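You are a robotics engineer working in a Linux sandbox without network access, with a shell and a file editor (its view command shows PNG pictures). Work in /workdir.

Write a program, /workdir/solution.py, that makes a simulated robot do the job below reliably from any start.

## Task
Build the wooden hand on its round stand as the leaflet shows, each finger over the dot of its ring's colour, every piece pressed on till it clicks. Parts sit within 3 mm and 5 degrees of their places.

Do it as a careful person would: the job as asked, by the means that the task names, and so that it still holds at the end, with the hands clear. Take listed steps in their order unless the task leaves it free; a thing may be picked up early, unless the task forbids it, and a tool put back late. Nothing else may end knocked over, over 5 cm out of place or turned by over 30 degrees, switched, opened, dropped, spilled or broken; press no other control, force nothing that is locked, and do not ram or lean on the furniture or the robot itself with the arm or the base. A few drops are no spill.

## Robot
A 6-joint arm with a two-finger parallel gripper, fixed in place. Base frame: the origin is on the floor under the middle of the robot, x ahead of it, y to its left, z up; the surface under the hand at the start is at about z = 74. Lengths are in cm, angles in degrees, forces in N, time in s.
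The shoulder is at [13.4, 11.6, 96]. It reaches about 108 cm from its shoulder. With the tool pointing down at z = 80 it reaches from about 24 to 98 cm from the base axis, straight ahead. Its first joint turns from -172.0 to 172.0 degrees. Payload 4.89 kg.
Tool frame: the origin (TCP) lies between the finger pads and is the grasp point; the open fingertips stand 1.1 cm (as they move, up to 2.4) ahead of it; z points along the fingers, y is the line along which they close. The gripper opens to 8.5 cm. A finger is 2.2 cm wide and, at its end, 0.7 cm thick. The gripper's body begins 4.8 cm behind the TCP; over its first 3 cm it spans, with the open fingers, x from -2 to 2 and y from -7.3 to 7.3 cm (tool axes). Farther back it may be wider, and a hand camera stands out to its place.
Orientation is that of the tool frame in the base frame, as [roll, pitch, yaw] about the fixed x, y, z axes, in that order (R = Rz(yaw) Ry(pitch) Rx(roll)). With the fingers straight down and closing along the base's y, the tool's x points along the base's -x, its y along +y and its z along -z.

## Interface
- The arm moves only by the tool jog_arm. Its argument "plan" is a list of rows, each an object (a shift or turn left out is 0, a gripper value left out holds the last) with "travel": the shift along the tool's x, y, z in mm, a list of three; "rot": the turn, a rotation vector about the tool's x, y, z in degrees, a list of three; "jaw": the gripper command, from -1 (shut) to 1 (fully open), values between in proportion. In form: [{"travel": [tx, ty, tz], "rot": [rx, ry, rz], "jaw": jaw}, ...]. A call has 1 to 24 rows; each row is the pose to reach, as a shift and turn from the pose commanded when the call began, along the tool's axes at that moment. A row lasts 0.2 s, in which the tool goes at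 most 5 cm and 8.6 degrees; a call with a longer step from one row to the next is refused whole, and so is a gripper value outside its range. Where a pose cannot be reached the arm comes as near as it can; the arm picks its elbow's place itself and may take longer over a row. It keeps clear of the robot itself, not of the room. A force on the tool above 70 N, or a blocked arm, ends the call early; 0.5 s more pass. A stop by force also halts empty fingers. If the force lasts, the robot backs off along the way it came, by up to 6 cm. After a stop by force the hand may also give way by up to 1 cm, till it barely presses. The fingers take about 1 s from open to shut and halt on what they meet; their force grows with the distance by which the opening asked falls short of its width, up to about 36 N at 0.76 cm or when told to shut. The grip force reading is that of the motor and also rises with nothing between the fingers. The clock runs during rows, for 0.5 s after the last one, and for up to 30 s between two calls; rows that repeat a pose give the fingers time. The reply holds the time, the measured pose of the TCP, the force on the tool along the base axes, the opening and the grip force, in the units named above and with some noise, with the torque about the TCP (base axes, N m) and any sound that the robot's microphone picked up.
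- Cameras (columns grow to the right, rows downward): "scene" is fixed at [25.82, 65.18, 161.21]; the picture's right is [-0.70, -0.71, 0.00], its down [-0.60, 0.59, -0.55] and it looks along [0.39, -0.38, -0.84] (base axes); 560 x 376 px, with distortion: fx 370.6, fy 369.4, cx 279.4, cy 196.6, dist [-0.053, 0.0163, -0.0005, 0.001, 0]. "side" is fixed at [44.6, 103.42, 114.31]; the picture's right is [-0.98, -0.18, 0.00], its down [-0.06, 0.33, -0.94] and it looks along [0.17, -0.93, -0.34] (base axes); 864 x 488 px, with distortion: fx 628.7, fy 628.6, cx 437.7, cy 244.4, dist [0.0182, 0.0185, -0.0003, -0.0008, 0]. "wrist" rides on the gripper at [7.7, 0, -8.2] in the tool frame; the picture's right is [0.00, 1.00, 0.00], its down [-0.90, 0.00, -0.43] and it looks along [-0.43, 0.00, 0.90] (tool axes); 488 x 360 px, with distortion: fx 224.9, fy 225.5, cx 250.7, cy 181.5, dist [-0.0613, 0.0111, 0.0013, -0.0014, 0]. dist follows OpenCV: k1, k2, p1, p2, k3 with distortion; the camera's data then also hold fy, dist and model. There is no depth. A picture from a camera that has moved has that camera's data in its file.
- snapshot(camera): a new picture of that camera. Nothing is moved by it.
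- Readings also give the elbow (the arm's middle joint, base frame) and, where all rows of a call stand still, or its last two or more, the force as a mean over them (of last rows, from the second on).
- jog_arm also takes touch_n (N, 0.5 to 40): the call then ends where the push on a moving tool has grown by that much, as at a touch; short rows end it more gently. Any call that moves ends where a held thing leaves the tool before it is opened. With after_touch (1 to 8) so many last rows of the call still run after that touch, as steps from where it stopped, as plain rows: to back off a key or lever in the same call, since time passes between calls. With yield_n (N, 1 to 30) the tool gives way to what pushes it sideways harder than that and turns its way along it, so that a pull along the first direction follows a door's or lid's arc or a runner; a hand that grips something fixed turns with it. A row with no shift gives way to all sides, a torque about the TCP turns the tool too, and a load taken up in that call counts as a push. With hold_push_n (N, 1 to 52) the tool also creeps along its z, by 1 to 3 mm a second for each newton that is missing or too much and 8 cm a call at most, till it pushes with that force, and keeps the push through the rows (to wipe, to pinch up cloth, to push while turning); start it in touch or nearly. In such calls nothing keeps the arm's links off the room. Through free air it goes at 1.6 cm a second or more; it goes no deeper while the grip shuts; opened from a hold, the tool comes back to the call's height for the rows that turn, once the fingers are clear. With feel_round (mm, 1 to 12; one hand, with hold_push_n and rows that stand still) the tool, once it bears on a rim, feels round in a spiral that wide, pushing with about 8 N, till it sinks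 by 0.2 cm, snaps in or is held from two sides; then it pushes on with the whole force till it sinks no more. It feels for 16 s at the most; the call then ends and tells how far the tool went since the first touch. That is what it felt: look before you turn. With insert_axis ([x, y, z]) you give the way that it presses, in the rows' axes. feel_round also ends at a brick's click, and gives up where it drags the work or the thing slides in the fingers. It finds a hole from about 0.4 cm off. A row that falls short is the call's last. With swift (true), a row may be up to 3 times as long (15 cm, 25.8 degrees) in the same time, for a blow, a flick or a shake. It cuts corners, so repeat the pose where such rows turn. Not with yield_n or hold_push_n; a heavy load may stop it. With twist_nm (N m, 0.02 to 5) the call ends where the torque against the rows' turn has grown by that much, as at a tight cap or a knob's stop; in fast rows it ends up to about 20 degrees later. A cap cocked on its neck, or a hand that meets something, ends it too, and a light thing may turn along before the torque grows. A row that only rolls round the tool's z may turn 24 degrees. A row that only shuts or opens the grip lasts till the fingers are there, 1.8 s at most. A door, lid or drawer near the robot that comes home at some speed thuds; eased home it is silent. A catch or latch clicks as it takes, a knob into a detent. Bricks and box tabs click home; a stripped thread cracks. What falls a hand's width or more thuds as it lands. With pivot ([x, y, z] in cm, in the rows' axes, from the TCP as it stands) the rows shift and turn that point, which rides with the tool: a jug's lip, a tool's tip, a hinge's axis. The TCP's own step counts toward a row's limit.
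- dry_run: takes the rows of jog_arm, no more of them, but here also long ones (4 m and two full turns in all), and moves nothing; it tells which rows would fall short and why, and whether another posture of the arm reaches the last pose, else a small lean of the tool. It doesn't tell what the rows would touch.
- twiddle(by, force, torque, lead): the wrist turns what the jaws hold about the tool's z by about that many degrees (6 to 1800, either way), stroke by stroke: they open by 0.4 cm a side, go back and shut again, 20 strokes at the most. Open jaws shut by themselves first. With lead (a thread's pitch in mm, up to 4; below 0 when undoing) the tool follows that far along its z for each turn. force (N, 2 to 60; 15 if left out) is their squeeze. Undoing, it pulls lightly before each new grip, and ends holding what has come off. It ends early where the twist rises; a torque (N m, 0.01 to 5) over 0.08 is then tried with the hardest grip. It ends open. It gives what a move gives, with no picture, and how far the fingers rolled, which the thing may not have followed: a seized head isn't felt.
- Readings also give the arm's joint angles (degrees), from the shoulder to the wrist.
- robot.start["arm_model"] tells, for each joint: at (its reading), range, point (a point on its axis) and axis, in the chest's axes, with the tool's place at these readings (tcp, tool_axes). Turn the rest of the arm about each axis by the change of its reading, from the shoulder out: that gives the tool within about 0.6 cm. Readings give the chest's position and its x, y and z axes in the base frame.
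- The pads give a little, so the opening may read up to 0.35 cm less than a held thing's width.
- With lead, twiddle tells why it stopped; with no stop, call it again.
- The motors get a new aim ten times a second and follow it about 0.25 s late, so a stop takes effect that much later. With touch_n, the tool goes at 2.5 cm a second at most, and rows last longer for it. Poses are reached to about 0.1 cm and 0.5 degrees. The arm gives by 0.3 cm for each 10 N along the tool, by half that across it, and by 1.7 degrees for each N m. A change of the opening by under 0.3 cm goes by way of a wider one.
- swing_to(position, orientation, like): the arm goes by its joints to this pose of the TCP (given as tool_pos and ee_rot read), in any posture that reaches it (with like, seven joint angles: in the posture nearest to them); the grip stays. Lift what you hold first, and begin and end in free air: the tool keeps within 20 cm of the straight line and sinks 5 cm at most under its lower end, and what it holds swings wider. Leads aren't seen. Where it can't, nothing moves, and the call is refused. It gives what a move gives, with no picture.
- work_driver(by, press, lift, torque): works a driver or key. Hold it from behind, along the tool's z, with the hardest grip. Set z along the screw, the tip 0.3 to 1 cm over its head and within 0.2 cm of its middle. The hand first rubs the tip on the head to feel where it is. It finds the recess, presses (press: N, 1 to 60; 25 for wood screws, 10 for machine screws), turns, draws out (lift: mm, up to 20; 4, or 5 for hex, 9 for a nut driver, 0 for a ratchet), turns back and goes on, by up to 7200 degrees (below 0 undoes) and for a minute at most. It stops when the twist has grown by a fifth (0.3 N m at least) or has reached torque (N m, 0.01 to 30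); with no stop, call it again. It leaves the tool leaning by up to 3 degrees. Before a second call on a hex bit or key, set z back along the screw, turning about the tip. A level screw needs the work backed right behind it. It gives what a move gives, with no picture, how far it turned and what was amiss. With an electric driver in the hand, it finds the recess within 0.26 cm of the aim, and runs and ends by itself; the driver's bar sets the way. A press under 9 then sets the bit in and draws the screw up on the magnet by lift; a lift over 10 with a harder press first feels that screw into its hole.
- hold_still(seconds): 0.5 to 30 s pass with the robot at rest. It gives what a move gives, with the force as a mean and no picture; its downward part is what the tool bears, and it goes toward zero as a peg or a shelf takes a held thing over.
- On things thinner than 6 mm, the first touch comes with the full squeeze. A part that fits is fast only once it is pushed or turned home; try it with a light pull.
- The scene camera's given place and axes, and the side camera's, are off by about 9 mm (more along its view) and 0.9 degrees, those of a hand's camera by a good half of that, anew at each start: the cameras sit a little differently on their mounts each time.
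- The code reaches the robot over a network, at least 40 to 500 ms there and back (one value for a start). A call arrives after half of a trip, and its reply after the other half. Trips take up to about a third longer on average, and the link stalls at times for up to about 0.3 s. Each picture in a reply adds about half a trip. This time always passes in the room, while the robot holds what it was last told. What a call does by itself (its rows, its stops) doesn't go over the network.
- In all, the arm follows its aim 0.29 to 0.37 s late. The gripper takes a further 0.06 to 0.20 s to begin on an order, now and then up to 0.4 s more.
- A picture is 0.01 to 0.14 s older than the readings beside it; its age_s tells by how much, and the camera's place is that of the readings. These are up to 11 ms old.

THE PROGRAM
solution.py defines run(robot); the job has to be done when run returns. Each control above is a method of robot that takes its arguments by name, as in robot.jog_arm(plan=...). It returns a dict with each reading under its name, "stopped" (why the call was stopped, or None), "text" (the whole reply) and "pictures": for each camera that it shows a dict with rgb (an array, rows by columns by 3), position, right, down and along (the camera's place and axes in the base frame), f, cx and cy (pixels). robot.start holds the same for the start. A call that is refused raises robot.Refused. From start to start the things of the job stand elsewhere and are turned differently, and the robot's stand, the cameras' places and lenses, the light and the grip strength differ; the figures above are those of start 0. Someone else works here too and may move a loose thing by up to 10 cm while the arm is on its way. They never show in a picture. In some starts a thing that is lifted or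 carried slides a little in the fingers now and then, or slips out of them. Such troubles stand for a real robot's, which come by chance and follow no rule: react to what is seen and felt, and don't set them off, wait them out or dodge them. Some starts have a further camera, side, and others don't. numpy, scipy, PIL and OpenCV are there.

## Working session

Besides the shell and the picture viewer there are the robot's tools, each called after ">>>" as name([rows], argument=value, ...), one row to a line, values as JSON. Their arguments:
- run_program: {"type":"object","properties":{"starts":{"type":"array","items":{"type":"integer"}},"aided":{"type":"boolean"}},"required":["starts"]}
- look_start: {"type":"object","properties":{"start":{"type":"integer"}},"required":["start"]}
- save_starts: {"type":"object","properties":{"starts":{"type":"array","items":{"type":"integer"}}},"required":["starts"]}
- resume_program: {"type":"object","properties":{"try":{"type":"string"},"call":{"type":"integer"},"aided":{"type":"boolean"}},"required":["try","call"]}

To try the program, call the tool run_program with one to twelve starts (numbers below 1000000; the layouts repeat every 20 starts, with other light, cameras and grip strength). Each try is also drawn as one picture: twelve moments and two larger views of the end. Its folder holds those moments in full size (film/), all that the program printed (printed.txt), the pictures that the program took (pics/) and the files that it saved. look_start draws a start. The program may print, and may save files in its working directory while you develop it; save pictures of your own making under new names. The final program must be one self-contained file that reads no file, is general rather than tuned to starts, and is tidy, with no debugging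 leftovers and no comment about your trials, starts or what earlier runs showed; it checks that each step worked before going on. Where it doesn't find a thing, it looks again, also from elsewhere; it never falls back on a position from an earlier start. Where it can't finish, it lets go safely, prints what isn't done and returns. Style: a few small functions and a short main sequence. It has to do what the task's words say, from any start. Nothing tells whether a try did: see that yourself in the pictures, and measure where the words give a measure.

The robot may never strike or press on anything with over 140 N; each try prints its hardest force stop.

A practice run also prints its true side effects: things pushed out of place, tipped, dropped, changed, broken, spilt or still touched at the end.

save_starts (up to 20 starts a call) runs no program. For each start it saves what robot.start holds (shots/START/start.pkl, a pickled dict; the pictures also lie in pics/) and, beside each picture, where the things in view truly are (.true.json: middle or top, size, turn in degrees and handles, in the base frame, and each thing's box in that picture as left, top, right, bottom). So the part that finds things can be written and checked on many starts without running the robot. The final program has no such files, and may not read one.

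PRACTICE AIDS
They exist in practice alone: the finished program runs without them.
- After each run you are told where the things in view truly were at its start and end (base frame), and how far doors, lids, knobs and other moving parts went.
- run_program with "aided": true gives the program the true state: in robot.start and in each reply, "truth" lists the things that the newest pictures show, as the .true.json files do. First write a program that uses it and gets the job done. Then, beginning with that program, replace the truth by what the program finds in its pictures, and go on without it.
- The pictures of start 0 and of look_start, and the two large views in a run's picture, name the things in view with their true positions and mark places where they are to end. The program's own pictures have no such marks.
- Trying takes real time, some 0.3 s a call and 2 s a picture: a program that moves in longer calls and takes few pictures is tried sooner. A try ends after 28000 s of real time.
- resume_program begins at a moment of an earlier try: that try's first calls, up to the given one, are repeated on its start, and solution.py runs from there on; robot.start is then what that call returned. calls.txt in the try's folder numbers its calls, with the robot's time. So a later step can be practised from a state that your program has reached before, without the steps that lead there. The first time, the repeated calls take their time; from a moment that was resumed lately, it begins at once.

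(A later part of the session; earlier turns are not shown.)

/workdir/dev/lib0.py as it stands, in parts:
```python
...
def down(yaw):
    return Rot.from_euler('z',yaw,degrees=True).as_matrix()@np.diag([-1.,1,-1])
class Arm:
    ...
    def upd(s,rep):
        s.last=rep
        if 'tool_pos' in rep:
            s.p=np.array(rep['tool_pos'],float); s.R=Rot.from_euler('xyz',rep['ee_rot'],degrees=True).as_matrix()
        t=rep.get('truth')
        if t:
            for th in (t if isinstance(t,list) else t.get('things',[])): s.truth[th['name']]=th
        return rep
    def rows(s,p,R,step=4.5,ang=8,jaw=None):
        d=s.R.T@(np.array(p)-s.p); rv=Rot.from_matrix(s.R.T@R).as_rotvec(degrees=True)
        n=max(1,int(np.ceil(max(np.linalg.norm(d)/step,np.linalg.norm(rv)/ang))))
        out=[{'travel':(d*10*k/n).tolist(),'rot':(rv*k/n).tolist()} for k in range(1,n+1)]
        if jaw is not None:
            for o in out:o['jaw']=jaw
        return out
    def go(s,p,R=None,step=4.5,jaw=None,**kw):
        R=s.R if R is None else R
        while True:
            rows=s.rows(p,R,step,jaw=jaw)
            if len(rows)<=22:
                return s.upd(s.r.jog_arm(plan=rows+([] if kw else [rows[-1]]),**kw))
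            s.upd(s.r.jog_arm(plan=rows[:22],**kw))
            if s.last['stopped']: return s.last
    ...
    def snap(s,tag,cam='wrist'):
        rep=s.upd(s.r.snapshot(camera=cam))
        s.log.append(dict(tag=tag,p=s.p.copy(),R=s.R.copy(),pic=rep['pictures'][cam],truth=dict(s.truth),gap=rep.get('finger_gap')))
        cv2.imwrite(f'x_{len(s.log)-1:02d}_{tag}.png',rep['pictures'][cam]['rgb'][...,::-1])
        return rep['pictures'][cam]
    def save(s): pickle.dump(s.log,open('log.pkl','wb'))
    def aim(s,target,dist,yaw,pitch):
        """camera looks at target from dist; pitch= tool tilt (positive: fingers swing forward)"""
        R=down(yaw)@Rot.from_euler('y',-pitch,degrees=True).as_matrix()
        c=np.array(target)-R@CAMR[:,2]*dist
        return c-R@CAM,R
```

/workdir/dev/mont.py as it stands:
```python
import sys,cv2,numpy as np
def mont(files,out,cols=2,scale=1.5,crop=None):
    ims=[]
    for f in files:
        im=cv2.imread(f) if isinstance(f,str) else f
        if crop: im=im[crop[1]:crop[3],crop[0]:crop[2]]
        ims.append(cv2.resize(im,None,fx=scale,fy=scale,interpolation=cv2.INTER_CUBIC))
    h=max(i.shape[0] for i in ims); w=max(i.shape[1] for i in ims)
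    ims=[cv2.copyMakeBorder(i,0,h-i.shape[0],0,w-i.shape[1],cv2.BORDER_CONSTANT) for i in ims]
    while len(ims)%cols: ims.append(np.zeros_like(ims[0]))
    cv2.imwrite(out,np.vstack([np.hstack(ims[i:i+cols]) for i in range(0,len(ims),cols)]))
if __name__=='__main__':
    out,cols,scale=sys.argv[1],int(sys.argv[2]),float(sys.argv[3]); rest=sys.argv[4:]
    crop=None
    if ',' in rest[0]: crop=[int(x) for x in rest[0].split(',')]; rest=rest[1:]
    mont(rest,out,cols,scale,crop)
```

View /workdir/v/a.png

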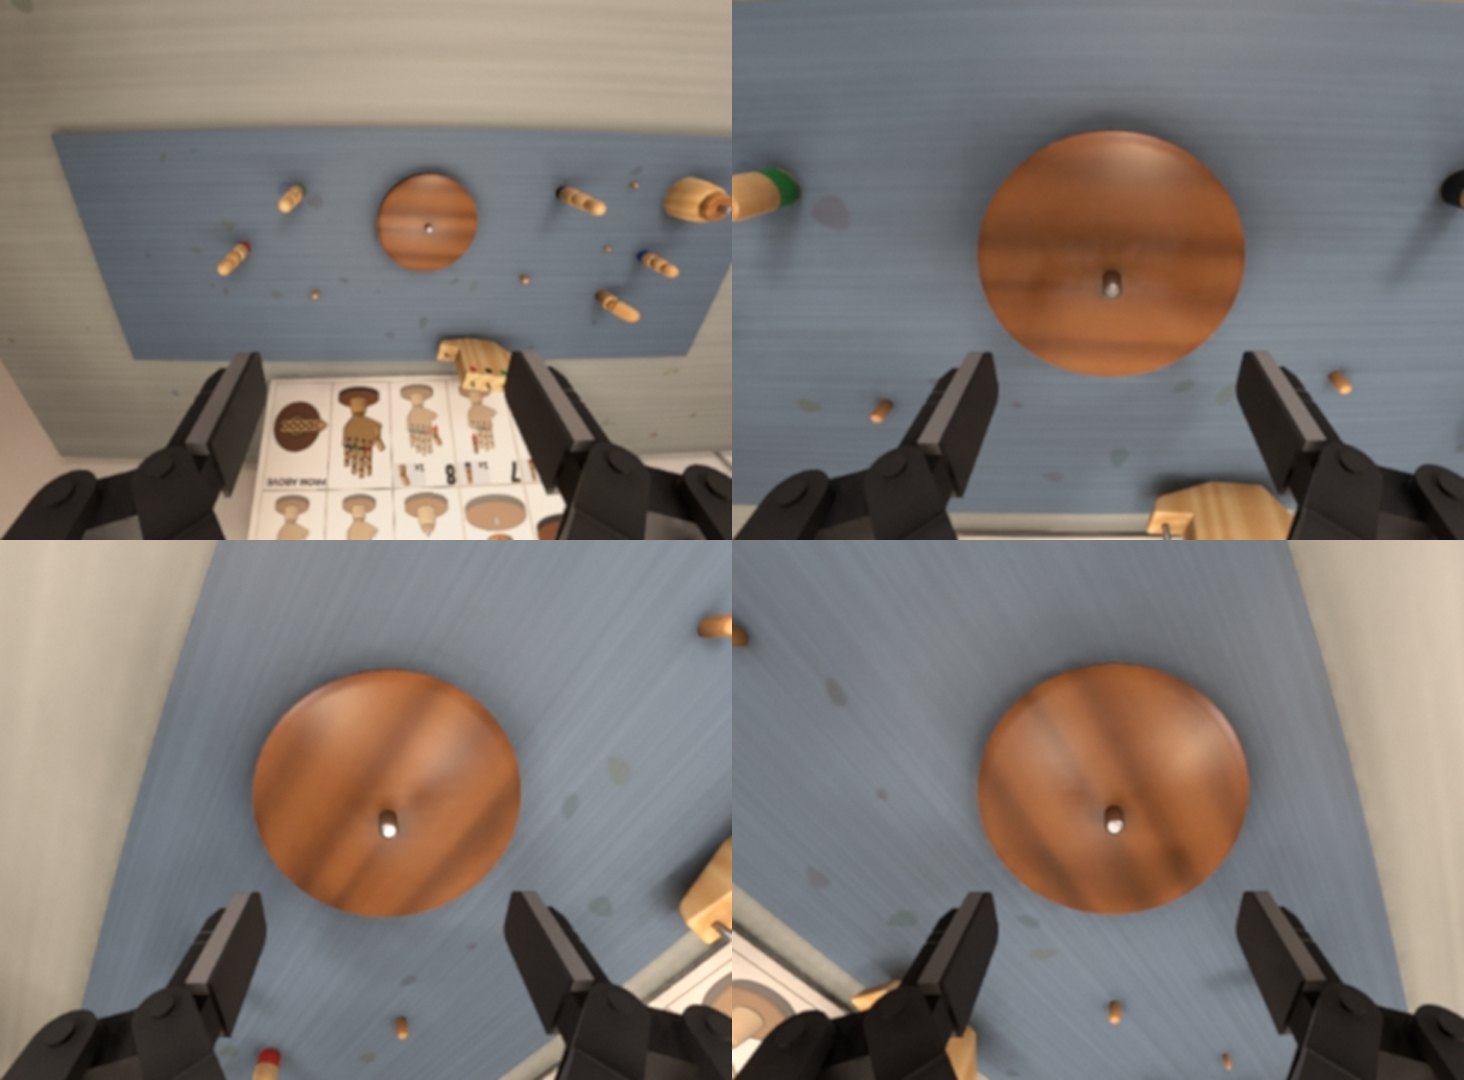

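View /workdir/v/b.png

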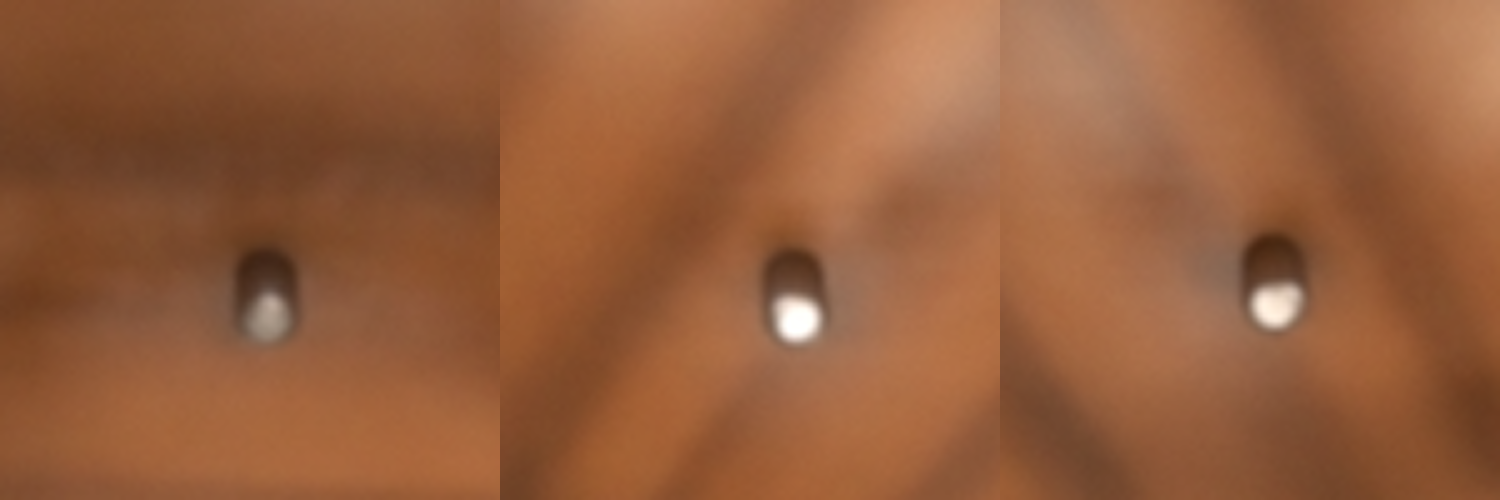

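```bash
cd /workdir; python3 - <<'EOF'
s=open('dev/lib0.py').read()
s=s.replace("return s.upd(s.r.jog_arm(plan=rows+([] if kw else [rows[-1]]),**kw))","return s.upd(s.r.jog_arm(plan=rows+([] if kw else [rows[-1]]*4),**kw))").replace("len(rows)<=22","len(rows)<=20").replace("rows[:22]","rows[:20]")
open('dev/lib0.py','w').write(s)
EOF
cat dev/lib0.py > solution.py; cat >> solution.py <<'EOF'
def run(robot):
    a=Arm(robot)
    a.snap('start','scene')
    T={k:np.array(v['centre']) for k,v in a.truth.items()}
    def view(tag,t,d,yaw,pitch):
        for k in range(20):
            p,R=a.aim(t,d+k*0.5,yaw,pitch)
            if p[2]>85.5: break
        cur=np.degrees(np.arctan2(-a.R[1,0],-a.R[0,0]))
        if abs(cur-yaw)>150: a.go(a.p,down((cur+yaw)/2))
        r=a.go(p,R); print(tag,p.round(2),r['tool_pos'],r['ee_rot'],r['stopped'])
        a.snap(tag)
    S=T['black-ringed finger']*[1,1,0]+[3.5,-15,76.6]
    for yaw,pitch in [(0,0),(0,25),(70,-25),(140,0),(70,25),(-70,25),(-140,-25),(-70,0)]:
        view('stand',S,17,yaw,pitch)
    for yaw,pitch in [(-148,30),(-100,30),(-58,30),(-58,-20),(-15,30),(32,30),(80,30),(122,30),(122,0)]:
        view('palm',T['wooden palm'],16,yaw,pitch)
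    for yaw,pitch in [(122,35),(60,35),(0,35),(-60,35),(-60,-10)]:
        view('thumb',T['wooden thumb']*.5+T['wooden wrist']*.5,16,yaw,pitch)
    for yaw,pitch in [(-60,35),(30,35),(120,35)]:
        view('black',T['black-ringed finger'],14,yaw,pitch)
    for yaw,pitch in [(120,35),(-30,35)]:
        view('blue',T['blue-ringed finger'],14,yaw,pitch)
    for yaw,pitch in [(-30,35),(-120,35)]:
        view('green',T['green-ringed finger']*.5+T['red-ringed finger']*.5,14,yaw,pitch)
    a.save()
EOF
```

```text
(no output)
```

>>> run_program(starts=[13], aided=true)

```text
start 13: the program ran to its end; ended at 97 s after 59 calls; force stops 0; side effects: none; picture: runs/004_start13/film.png
truly, at the start (base frame, cm): wooden wrist middle [74.7, 57.0, 77.7], turned -99.0 degrees; wooden palm middle [49.4, 22.6, 78.1], turned 32.0 degrees; black-ringed finger middle [61.5, 51.5, 78.5], turned -90.0 degrees; green-ringed finger middle [61.5, 22.5, 78.2], turned -90.0 degrees; red-ringed finger middle [68.0, 15.5, 78.1], turned -90.0 degrees; blue-ringed finger middle [50.2, 44.0, 76.6], turned -105.0 degrees; wooden thumb middle [74.1, 65.8, 77.4], turned 31.0 degrees; round hand stand middle [65.0, 36.5, 76.3], turned -90.0 degrees; wooden hand drawing board middle [70.0, 36.5, 74.9], turned -90.0 degrees
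truly, at the end (base frame, cm): wooden wrist middle [74.7, 57.0, 77.7], turned -99.0 degrees; wooden palm middle [49.4, 22.6, 78.1], turned 32.0 degrees; black-ringed finger middle [61.5, 51.5, 78.5], turned -90.0 degrees; green-ringed finger middle [61.5, 22.5, 78.2], turned -90.0 degrees; red-ringed finger middle [68.0, 15.5, 78.1], turned -90.0 degrees; blue-ringed finger middle [50.2, 44.0, 76.6], turned -105.0 degrees; wooden thumb middle [74.1, 65.8, 77.4], turned 31.0 degrees; round hand stand middle [65.0, 36.5, 76.3], turned -90.0 degrees; wooden hand drawing board middle [70.0, 36.5, 74.9], turned -90.0 degrees; wooden hand leaflet middle [96.8, 36.7, 87.3], turned -91.0 degrees
stand [64.53 36.5  85.55] [64.55, 36.67, 85.53] [-180.0, 0.0, -180.0] None
stand [59.25 36.5  85.79] [59.19, 36.41, 85.65] [180.0, 24.9, -179.9] None
stand [66.15 39.65 85.91] [66.32, 39.45, 86.11] [-179.7, -24.9, -110.4] None
stand [65.36 36.2  85.55] [65.19, 36.31, 85.49] [179.8, 0.2, -39.8] None
stand [63.03 31.09 85.79] [62.97, 31.16, 85.77] [-179.9, 24.8, -109.8] None
stand [63.03 41.91 85.79] [63.13, 41.78, 85.85] [179.9, 24.9, 109.7] None
stand [62.43 34.35 85.91] [62.41, 34.26, 86.0] [-180.0, -25.1, 40.0] None
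stand [64.84 36.94 85.55] [64.95, 36.95, 85.58] [-180.0, -0.2, 110.0] None
palm [53.54 25.19 85.62] [53.53, 25.4, 85.69] [179.9, 30.1, 32.2] None
palm [50.25 27.41 85.62] [50.38, 27.32, 85.52] [179.9, 29.8, 79.8] None
palm [46.81 26.74 85.62] [46.59, 26.72, 85.49] [-179.8, 30.0, 121.9] None
palm [50.84 20.3  85.68] [50.84, 20.44, 85.73] [-179.8, -19.6, 122.2] None
palm [44.68 23.86 85.62] [44.75, 23.73, 85.79] [179.3, 29.9, 164.6] None
palm [45.26 20.01 85.62] [45.28, 20.09, 85.51] [-179.7, 30.0, -148.0] None
palm [48.55 17.79 85.62] [48.68, 17.7, 85.78] [-179.9, 29.9, -99.8] None
palm [51.99 18.46 85.62] [51.79, 18.61, 85.51] [179.8, 30.4, -58.4] None
palm [49.31 22.75 85.7 ] [49.44, 22.7, 85.51] [179.9, 0.0, -58.0] None
thumb [78.25 55.24 85.6 ] [78.18, 55.08, 85.41] [-179.7, 34.7, -57.5] None
thumb [70.77 55.11 85.6 ] [70.6, 55.23, 85.96] [-179.9, 35.0, -119.9] None
thumb [67.14 61.4  85.6 ] [67.14, 61.39, 85.59] [-180.0, 34.8, 179.9] None
thumb [70.77 67.69 85.6 ] [69.72, 65.81, 85.69] [179.6, 34.7, 137.5] None
thumb [75.01 60.34 85.97] [75.03, 60.46, 85.87] [-179.9, -9.7, 120.3] None
black [58.74 56.28 85.56] [58.74, 56.25, 85.76] [-179.8, 35.1, 120.1] None
black [56.72 48.74 85.56] [56.65, 48.75, 85.44] [180.0, 35.1, -150.4] None
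black [64.26 46.72 85.56] [64.19, 46.61, 85.54] [179.9, 35.2, -59.8] None
blue [54.7  36.21 85.64] [54.68, 36.4, 85.6] [-179.8, 34.9, -60.0] None
blue [42.41 48.5  85.64] [42.31, 48.31, 85.71] [-180.0, 35.0, 150.2] None
green [59.22 22.2  85.71] [59.56, 21.9, 85.9] [180.0, 34.9, 149.7] None
green [67.95 24.53 85.71] [67.69, 25.0, 85.51] [-179.9, 34.8, 60.4] None
```

```bash
cd /workdir; python3 dev/mont.py v/a.png 3 2 120,50,380,290 runs/004_start13/x_*palm*;  python3 dev/mont.py v/b.png 4 1.5 120,50,380,290 runs/004_start13/x_*{thumb,black,blue,green}*
```

```text
(no output)
```

View /workdir/v/a.png

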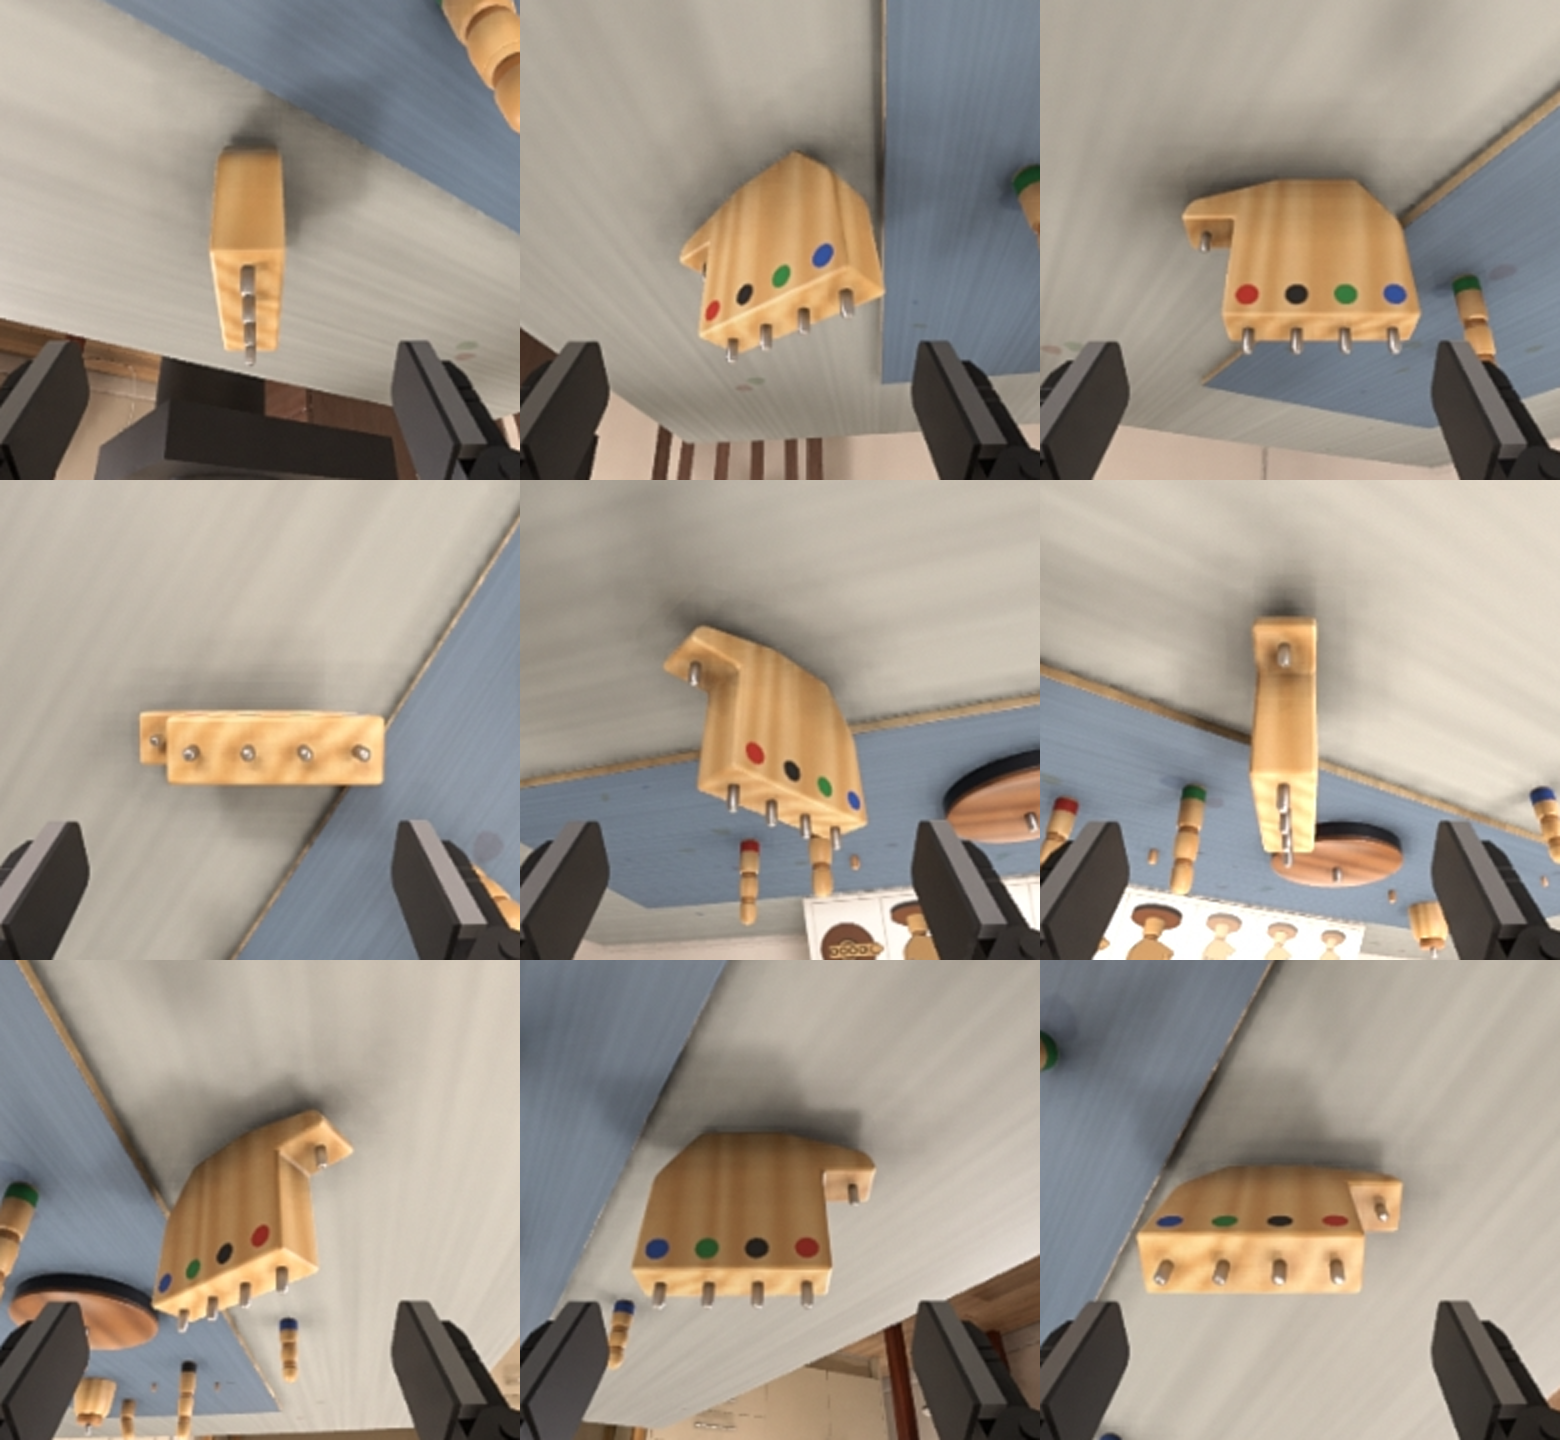

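View /workdir/v/b.png

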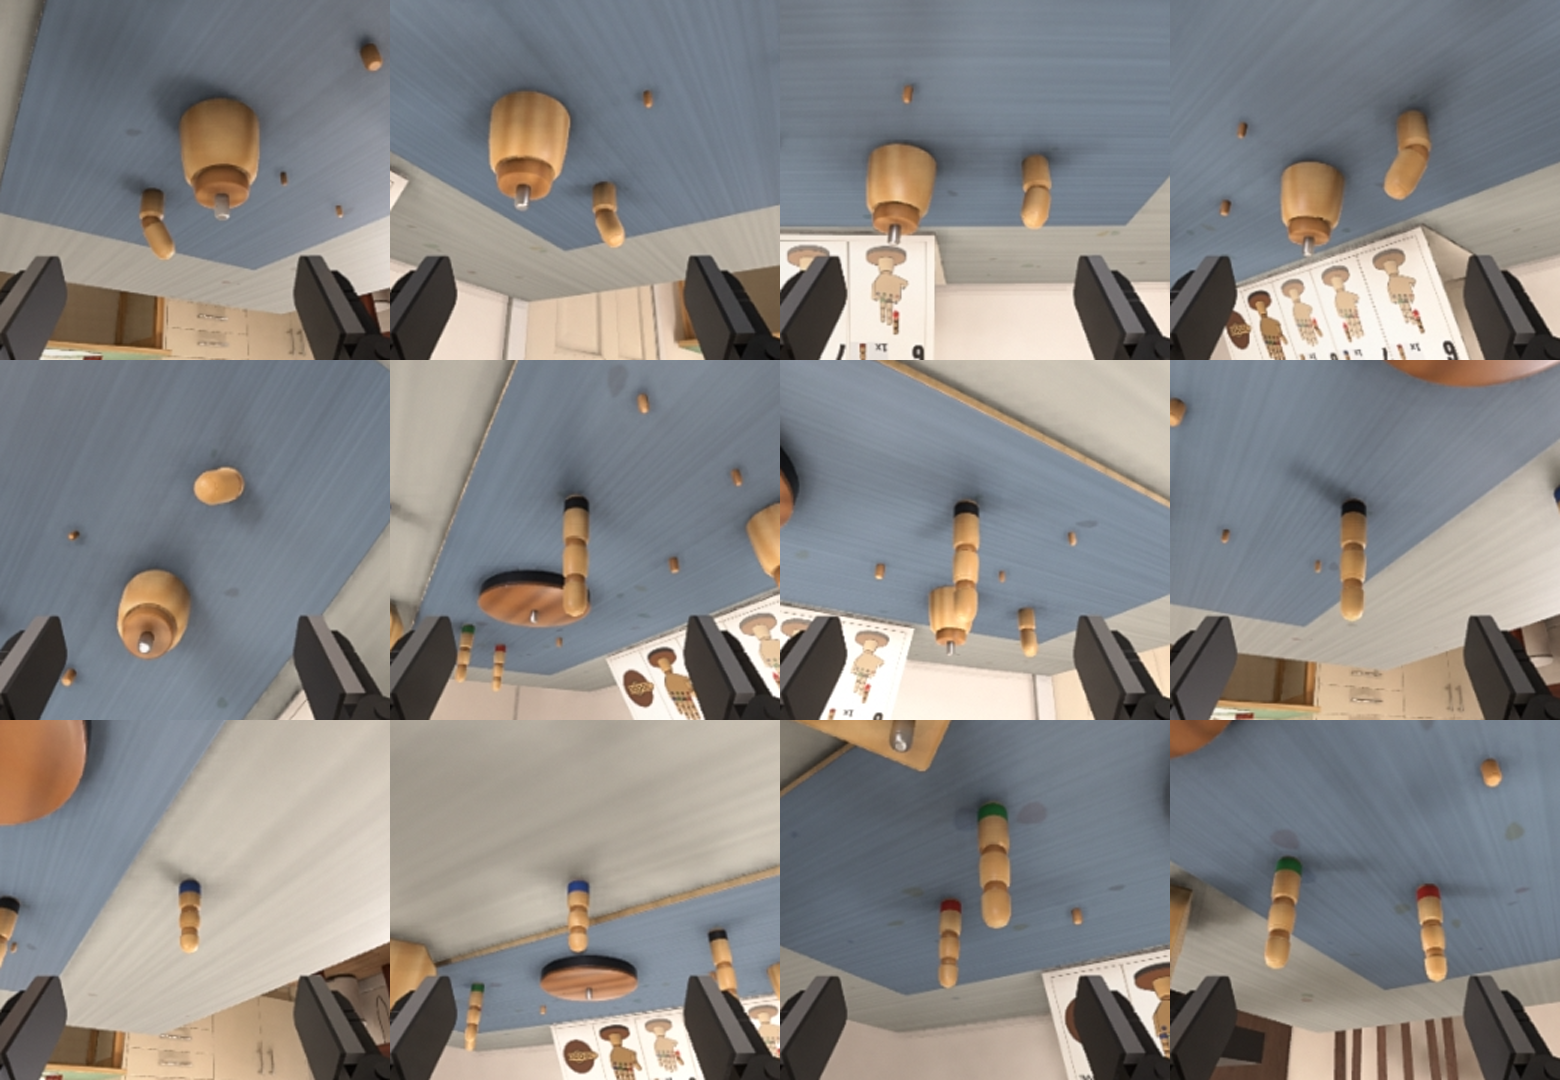

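```bash
cd /workdir; cat > dev/geo.py <<'EOF'
import numpy as np, cv2, pickle, sys
from scipy.spatial.transform import Rotation as Rot
from scipy.ndimage import map_coordinates
from scipy.optimize import least_squares
def rv(v): return Rot.from_rotvec(v).as_matrix()
def rz(a): return rv([0,0,np.radians(a)])
class View:
    def __init__(s,pic):
        s.rgb=pic['rgb']; s.R0=Rot.from_matrix(np.array([pic['right'],pic['down'],pic['along']]).T).as_matrix(); s.c0=np.array(pic['position'],float)
        s.f=np.array([pic['f'],pic['fy']]); s.c=np.array([pic['cx'],pic['cy']]); s.d=np.array(pic['dist'])
        f=s.rgb.astype(np.float32); s.img=f
        s.feat=np.dstack([f[...,0]-f[...,2],(f[...,0]-f[...,1]),f.mean(2)*0.5])
    def cam(s,X,he): return ((X-s.c0)@s.R0-he[:3])@rv(he[3:])
    def proj(s,X,he):
        P=s.cam(X,he); x,y=P[...,0]/P[...,2],P[...,1]/P[...,2]; r=x*x+y*y; k1,k2,p1,p2,_=s.d
        k=1+k1*r+k2*r*r
        return np.stack([x*k+2*p1*x*y+p2*(r+2*x*x),y*k+p1*(r+2*y*y)+2*p2*x*y],-1)*s.f+s.c
    def ray(s,uv,he):
        K=np.array([[s.f[0],0,s.c[0]],[0,s.f[1],s.c[1]],[0,0,1]])
        n=cv2.undistortPoints(np.array(uv,float).reshape(-1,1,2),K,s.d).reshape(-1,2)
        d=np.c_[n,np.ones(len(n))]@(s.R0@rv(he[3:])).T
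        return s.c0+s.R0@he[:3],d
def lathe(prof,at=(0,0,0),R=np.eye(3),n=32):
    a=np.arange(n)*2*np.pi/n
    return np.concatenate([np.c_[r*np.cos(a),r*np.sin(a),np.full(n,z)] for r,z in prof])@R.T+at
def contour(v,pieces,he,step=2.5,use=None):
    """returns index a,b,t (into concatenated verts) and normals"""
    off=np.cumsum([0]+[len(p) for p in pieces]); V=np.concatenate(pieces)
    P=v.cam(V,he); q=(P[:,:2]/P[:,2:]*v.f[0]).astype(np.float32)
    hulls=[cv2.convexHull(q[off[k]:off[k+1]],returnPoints=False)[:,0]+off[k] for k in range(len(pieces))]
    out=[]
    for k,h in enumerate(hulls):
        if use is not None and k not in use: continue
        h2=np.roll(h,-1); e=q[h2]-q[h]; L=np.linalg.norm(e,axis=1); cum=np.r_[0,np.cumsum(L)]
        sdist=np.arange(step/2,cum[-1],step); i=np.searchsorted(cum,sdist)-1; t=(sdist-cum[i])/L[i]
        pts=q[h[i]]+e[i]*t[:,None]; n=np.c_[e[i,1],-e[i,0]]/L[i,None]
        keep=np.ones(len(t),bool)
        for j,g in enumerate(hulls):
            if j!=k:
                keep&=np.array([cv2.pointPolygonTest(q[g],(float(p[0]),float(p[1])),True)<-0.3 for p in pts+n*1.0])
        out.append(np.c_[h[i],h2[i],t,n][keep])
    return np.concatenate(out)
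def pts(V,c): return V[c[:,0].astype(int)]*(1-c[:,2:3])+V[c[:,1].astype(int)]*c[:,2:3]
def edges(v,uv,n,L):
    s=np.arange(-L-1,L+1.01,0.5); g=(uv[:,None]+n[:,None]*s[None,:,None]).astype(np.float32)
    pr=cv2.remap(cv2.GaussianBlur(v.feat,(0,0),0.6),g[...,0],g[...,1],cv2.INTER_CUBIC)
    d=pr[:,2:]-pr[:,:-2]; m=np.linalg.norm(d,axis=2); s=s[1:-1]
    k=np.argmax((m*np.exp(-0.5*(s/L)**2))[:,1:-1],1)+1; r=np.arange(len(k))
    a,b,c=m[r,k-1],m[r,k],m[r,k+1]
    ok=(b>=a)&(b>=c)&(b>5)&(uv[:,0]>3)&(uv[:,1]>3)&(uv[:,0]<v.rgb.shape[1]-4)&(uv[:,1]<v.rgb.shape[0]-4)
    o=s[k]+0.5*np.clip(0.5*(a-c)/(a-2*b+c-1e-6),-1,1)
    return uv+n*o[:,None],ok
def fit(views,build,x0,Ls=(8,5,3,2,2),prior=None,use=None,verbose=True):
    x=np.array(x0,float)
    for L in Ls:
        pieces,he=build(x); V=np.concatenate(pieces); obs=[]
        for v in views:
            c=contour(v,pieces,he,use=use); e,ok=edges(v,v.proj(pts(V,c),he),c[:,3:5],L); obs.append((v,c[ok],e[ok]))
        def res(x):
            pieces,he=build(x); V=np.concatenate(pieces)
            r=[((v.proj(pts(V,c),he)-e)*c[:,3:5]).sum(1) for v,c,e in obs]
            if prior is not None: r.append((x-x0)/prior*0.1)
            return np.concatenate(r)
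        sol=least_squares(res,x,loss='cauchy',f_scale=L/5,x_scale='jac',max_nfev=12); x=sol.x
    if verbose: print('n',len(sol.fun),'mad',np.median(abs(sol.fun)).round(3))
    return x
def draw(v,pieces,he,scale=4,pad=12):
    V=np.concatenate(pieces); c=contour(v,pieces,he,step=1.5); uv=v.proj(pts(V,c),he)
    lo=np.maximum(uv.min(0)-pad,0).astype(int); hi=(uv.max(0)+pad).astype(int)
    im=cv2.resize(v.rgb[lo[1]:hi[1],lo[0]:hi[0],::-1],None,fx=scale,fy=scale,interpolation=cv2.INTER_CUBIC)
    for p in (uv-lo+0.5)*scale-0.5: cv2.circle(im,(int(round(p[0])),int(round(p[1]))),1,(255,0,255),-1)
    return im
def load(run,tag): return [View(e['pic']) for e in pickle.load(open(run+'/log.pkl','rb')) if e['tag']==tag]
EOF
cat > dev/t1.py <<'EOF'
import sys; sys.path.insert(0,'dev')
from geo import *; from mont import mont
vs=load('runs/004_start13','stand')
def build(x):
    return [lathe([(x[9],-x[11]),(x[9]-x[10],0)],x[6:9],n=96)],x[:6]
x0=np.r_[np.zeros(6),65,36.5,76.6,5.5,0.1,0.3]
x=fit(vs,build,x0,Ls=(16,12,8,5,3,2,2),prior=np.r_[[.5]*3,[.01]*3,1,1,1,1,.01,.2]); print(x.round(4))
p,he=build(x)
mont([draw(v,p,he,3) for v in vs[:6]],'v/a.png',3,1)
EOF
python3 dev/t1.py
```

```text
n 969 mad 0.106
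[ 4.48300e-01  1.95400e-01 -7.96300e-01  2.90000e-03  9.90000e-03
 -4.20000e-03  6.49213e+01  3.65488e+01  7.63359e+01  5.54270e+00
  5.90000e-03  2.39000e-02]
```

View /workdir/v/a.png

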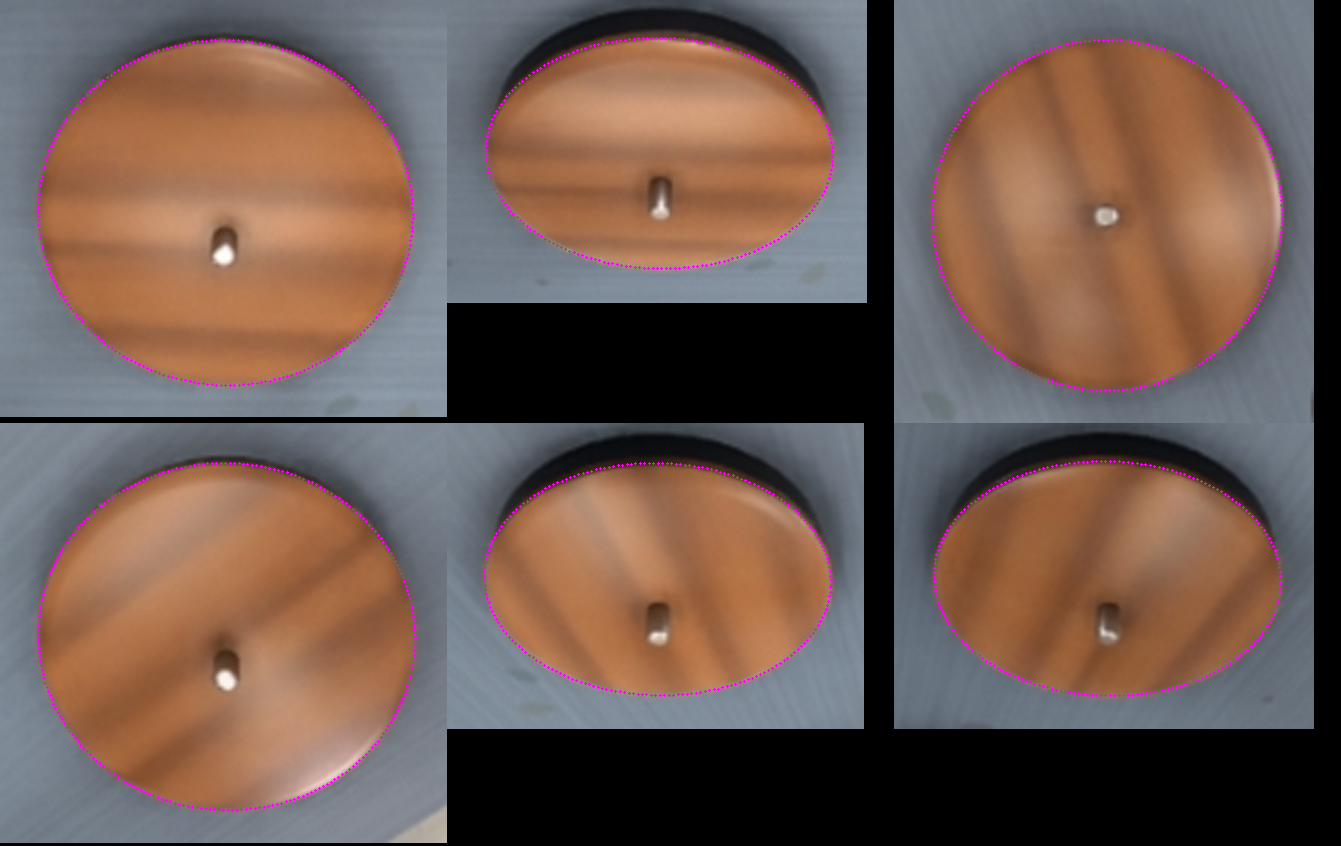

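```bash
cd /workdir; cat > dev/t2.py <<'EOF'
import sys; sys.path.insert(0,'dev')
from geo import *; from mont import mont
run='runs/004_start13'
vs=load(run,'stand')
def build(x):
    return [lathe([(x[9],-x[11]),(x[9]-x[10],0)],x[6:9],n=96)],x[:6]
for sub in ([0,1,2,3,4,5,6,7],[0,3,7,2,6],[0,1,2,3],[4,5,6,7]):
  for pr in (1,1e-4):
    x0=np.r_[.4,.2,-.8,0,.01,0,65,36.5,76.4,5.5,0.05,0.1]
    x=fit([vs[i] for i in sub],build,x0,Ls=(5,3,2,2),prior=np.r_[[.5]*3,[.01]*3,1,1,1,pr,1e-4,1e-4]); print(sub,x.round(3))
he=np.array([.448,.195,-.796,.0029,.0099,-.0042])
def prism(poly,t): return np.array([(x,y,z) for x,z in poly for y in (-t,t)])
def palm(s):
    b,w,h1,H,S,h2,hs,t,p,xt,hp,rp=s
    P=[prism([(-b,0),(b,0),(w,h1),(w,H),(-w,H),(-w,hs)],t),prism([(-b,0),(b,0),(-w,hs),(-S,hs),(-S,h2)],t)]
    for x,z in [(-1.5*p,H),(-.5*p,H),(.5*p,H),(1.5*p,H),(-xt,hs)]: P.append(lathe([(rp,0),(rp,hp-.1),(rp-.1,hp)],(x,0,z),n=12))
    return P
vs=load(run,'palm')
def build(x):
    return [p@rz(x[3]).T+x[:3] for p in palm(x[4:])],he
x0=np.r_[49.4+1.1*.85,22.6+1.1*.53,74,32,1.9,3.85,3,7.3,6.05,1.8,2.8,1.2,1.95,5.0,.9,.22]
x=fit(vs,build,x0,Ls=(8,8,5,5,3,2,2),prior=np.ones(16)); print(x.round(3))
p,he=build(x)
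mont([draw(v,p,he,3) for v in vs],'v/a.png',3,1)
EOF
python3 dev/t2.py
```

```text
n 956 mad 0.102
[0, 1, 2, 3, 4, 5, 6, 7] [ 4.2400e-01  9.0000e-02 -5.8200e-01 -2.0000e-03  1.1000e-02 -5.0000e-03
  6.4922e+01  3.6547e+01  7.6392e+01  5.4910e+00  5.0000e-02  1.0000e-01]
n 960 mad 0.109
[0, 1, 2, 3, 4, 5, 6, 7] [ 4.1200e-01  8.8000e-02 -6.1000e-01 -2.0000e-03  1.1000e-02 -5.0000e-03
  6.4922e+01  3.6548e+01  7.6389e+01  5.5000e+00  5.0000e-02  1.0000e-01]
n 671 mad 0.087
[0, 3, 7, 2, 6] [ 4.5000e-01  1.7800e-01 -7.4300e-01  2.0000e-03  1.0000e-02 -8.0000e-03
  6.4922e+01  3.6545e+01  7.6409e+01  5.5290e+00  5.0000e-02  1.0000e-01]
n 685 mad 0.086
[0, 3, 7, 2, 6] [ 4.4900e-01  1.7400e-01 -6.4400e-01  2.0000e-03  1.0000e-02 -9.0000e-03
  6.4923e+01  3.6544e+01  7.6418e+01  5.5000e+00  5.0000e-02  1.0000e-01]
n 498 mad 0.099
[0, 1, 2, 3] [ 5.1700e-01  1.3600e-01 -8.8300e-01  0.0000e+00  7.0000e-03 -1.0000e-03
  6.4927e+01  3.6546e+01  7.6378e+01  5.5730e+00  5.0000e-02  1.0000e-01]
n 488 mad 0.083
[0, 1, 2, 3] [ 4.5900e-01  1.1800e-01 -6.2900e-01 -1.0000e-03  9.0000e-03 -4.0000e-03
  6.4925e+01  3.6545e+01  7.6395e+01  5.5000e+00  5.0000e-02  1.0000e-01]
n 488 mad 0.095
[4, 5, 6, 7] [ 3.1300e-01  4.3000e-02 -1.2100e-01 -4.0000e-03  1.5000e-02 -7.0000e-03
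  6.4910e+01  3.6548e+01  7.6410e+01  5.3680e+00  5.0000e-02  1.0000e-01]
n 486 mad 0.096
[4, 5, 6, 7] [ 4.2600e-01  6.6000e-02 -6.0300e-01 -3.0000e-03  1.0000e-02 -3.0000e-03
  6.4913e+01  3.6559e+01  7.6392e+01  5.5000e+00  5.0000e-02  1.0000e-01]
n 967 mad 0.185
[5.0308e+01 2.3234e+01 7.4140e+01 3.2424e+01 1.7970e+00 3.7210e+00
 2.7970e+00 7.0960e+00 6.0000e+00 1.4880e+00 2.2280e+00 1.1920e+00
 1.8470e+00 4.8720e+00 1.0880e+00 5.6000e-02]
```

View /workdir/v/a.png

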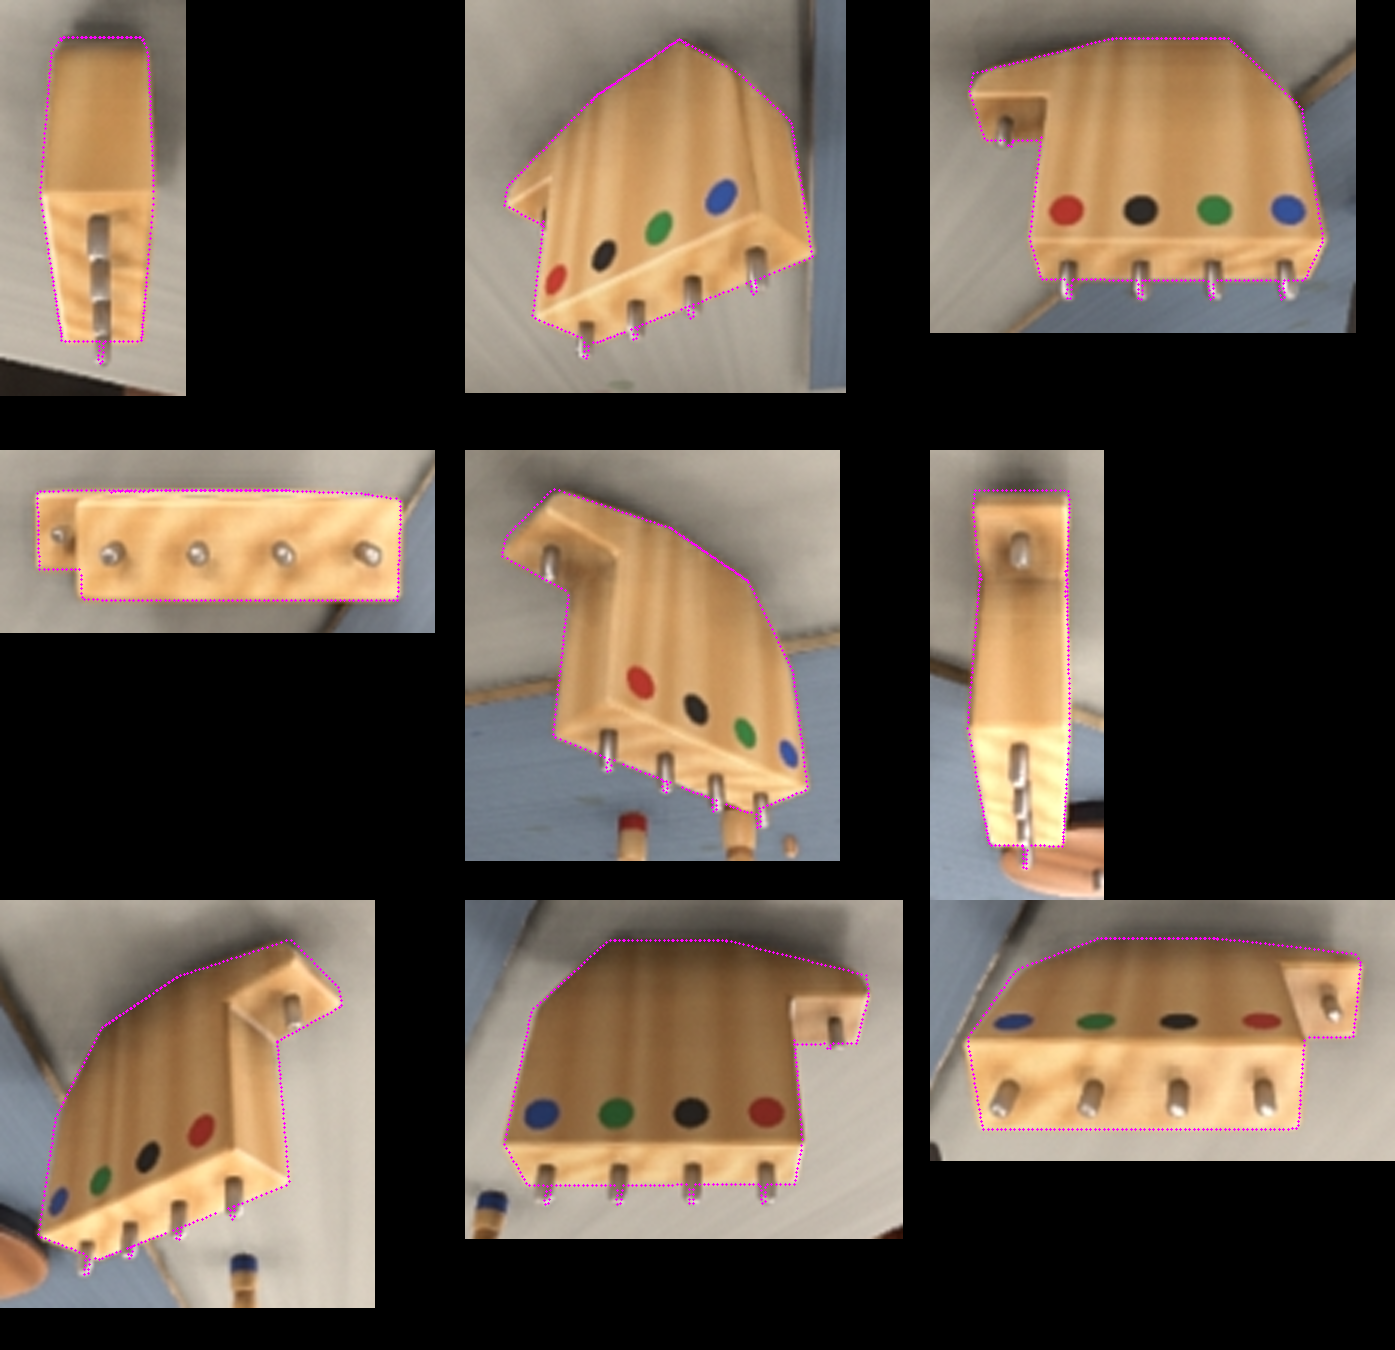

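```bash
cd /workdir; cat > dev/t3.py <<'EOF'
import sys; sys.path.insert(0,'dev')
from geo import *; from mont import mont
np.set_printoptions(suppress=True,linewidth=160)
run='runs/004_start13'
he=np.array([.44,.12,-.62,-.001,.010,-.005])
def cap(r,z0,hc): return [(r*np.cos(a),z0+hc*np.sin(a)) for a in np.radians([0,18,36,54,72,88])]
def finger(s):
    r1,r1b,a1,g1,r2,r2b,a2,g2,r3,L,hc=s
    return [lathe([(r1,0),(r1b,a1)]),lathe([(r2,a1+g1),(r2b,a2)]),lathe([(r3,a2+g2)]+cap(r3,L-hc,hc))]
ims=[]
for tag,pos,L in (('black',(61.45,51.55,74.8),7.5),('blue',(50.15,44.05,74),5.3),('green',(61.45,22.55,74.8),6.9),('green',(67.95,15.55,74.8),6.6)):
    vs=load(run,tag)
    def build(x): return [p+x[:3] for p in finger(x[3:])],he
    x0=np.r_[pos,.8,.8,L*.39,.3,.76,.76,L*.69,.3,.72,L,.72]
    x=fit(vs,build,x0,Ls=(5,3,3,2,2),prior=np.r_[1,1,.05,.1,.1,.3,.1,.1,.1,.3,.1,.1,.2,.2]); print(tag,x.round(3))
    p,he=build(x); ims+=[draw(v,p,he,6,6) for v in vs[:2]]
mont(ims,'v/a.png',8,1)
vs=load(run,'thumb')
def wrist(s):
    r0,r1,h1,r2,h2,rc,hc,rc2=s
    return [lathe([(r0,0),(r1,h1),(r2,h2)]),lathe([(rc,h2),(rc2,hc)])]
def build(x): return [p+x[:3] for p in wrist(x[3:])],he
x=fit(vs,build,np.r_[74.7,57,74.8,2.25,2.1,1.8,1.7,3.7,1.3,4.7,1.3],Ls=(8,5,3,3,2,2),prior=np.r_[1,1,.1,[.3]*8]); print('wrist',x.round(3))
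p,he=build(x); ims=[draw(v,p,he,4,10) for v in vs]
def thumb(s):
    r1,a1,zj,ang,g,r2,L,hc=s
    return [lathe([(r1,0),(r1,a1)]),lathe([(r2,g)]+cap(r2,L-hc,hc),(0,0,zj),rv([0,-np.radians(ang),0]))]
def build(x): return [p@rz(x[3]).T+x[:3] for p in thumb(x[4:])],he
x=fit(vs,build,np.r_[74.1+.45*.857,65.8+.45*.515,74.8,31,.9,2.2,2.4,28,.3,.85,3.2,.85],Ls=(8,5,3,3,2,2),prior=np.r_[1,1,.1,10,.2,.3,.3,10,.2,.2,.3,.3]); print('thumb',x.round(3))
p,he=build(x); ims+=[draw(v,p,he,5,6) for v in vs]
mont(ims,'v/b.png',5,1)
EOF
python3 dev/t3.py
```

```text
n 180 mad 0.121
black [61.427 51.55  75.05   0.767  0.767  2.698  0.302  0.655  0.717  4.873  0.302  0.603  7.358  0.649]
n 86 mad 0.104
blue [50.025 44.048 74.394  0.785  0.738  1.659  0.307  0.633  0.708  2.944  0.179  0.614  5.073  0.928]
n 131 mad 0.16
green [61.443 22.52  75.051  0.77   0.765  2.463  0.076  0.691  0.707  4.429  0.298  0.627  6.805  0.784]
n 123 mad 0.093
green [68.005 15.578 75.026  0.782  0.774  2.394  0.775  0.72   0.715  4.042  1.149  0.647  6.505  0.819]
n 301 mad 0.132
wrist [74.644 57.062 74.956  2.29   2.138  2.03   1.895  3.349  1.639  4.616  1.357]
n 209 mad 0.156
thumb [74.359 66.068 74.937 31.955  0.88   2.048  2.508 28.914 -0.102  0.818  3.071  1.222]
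```

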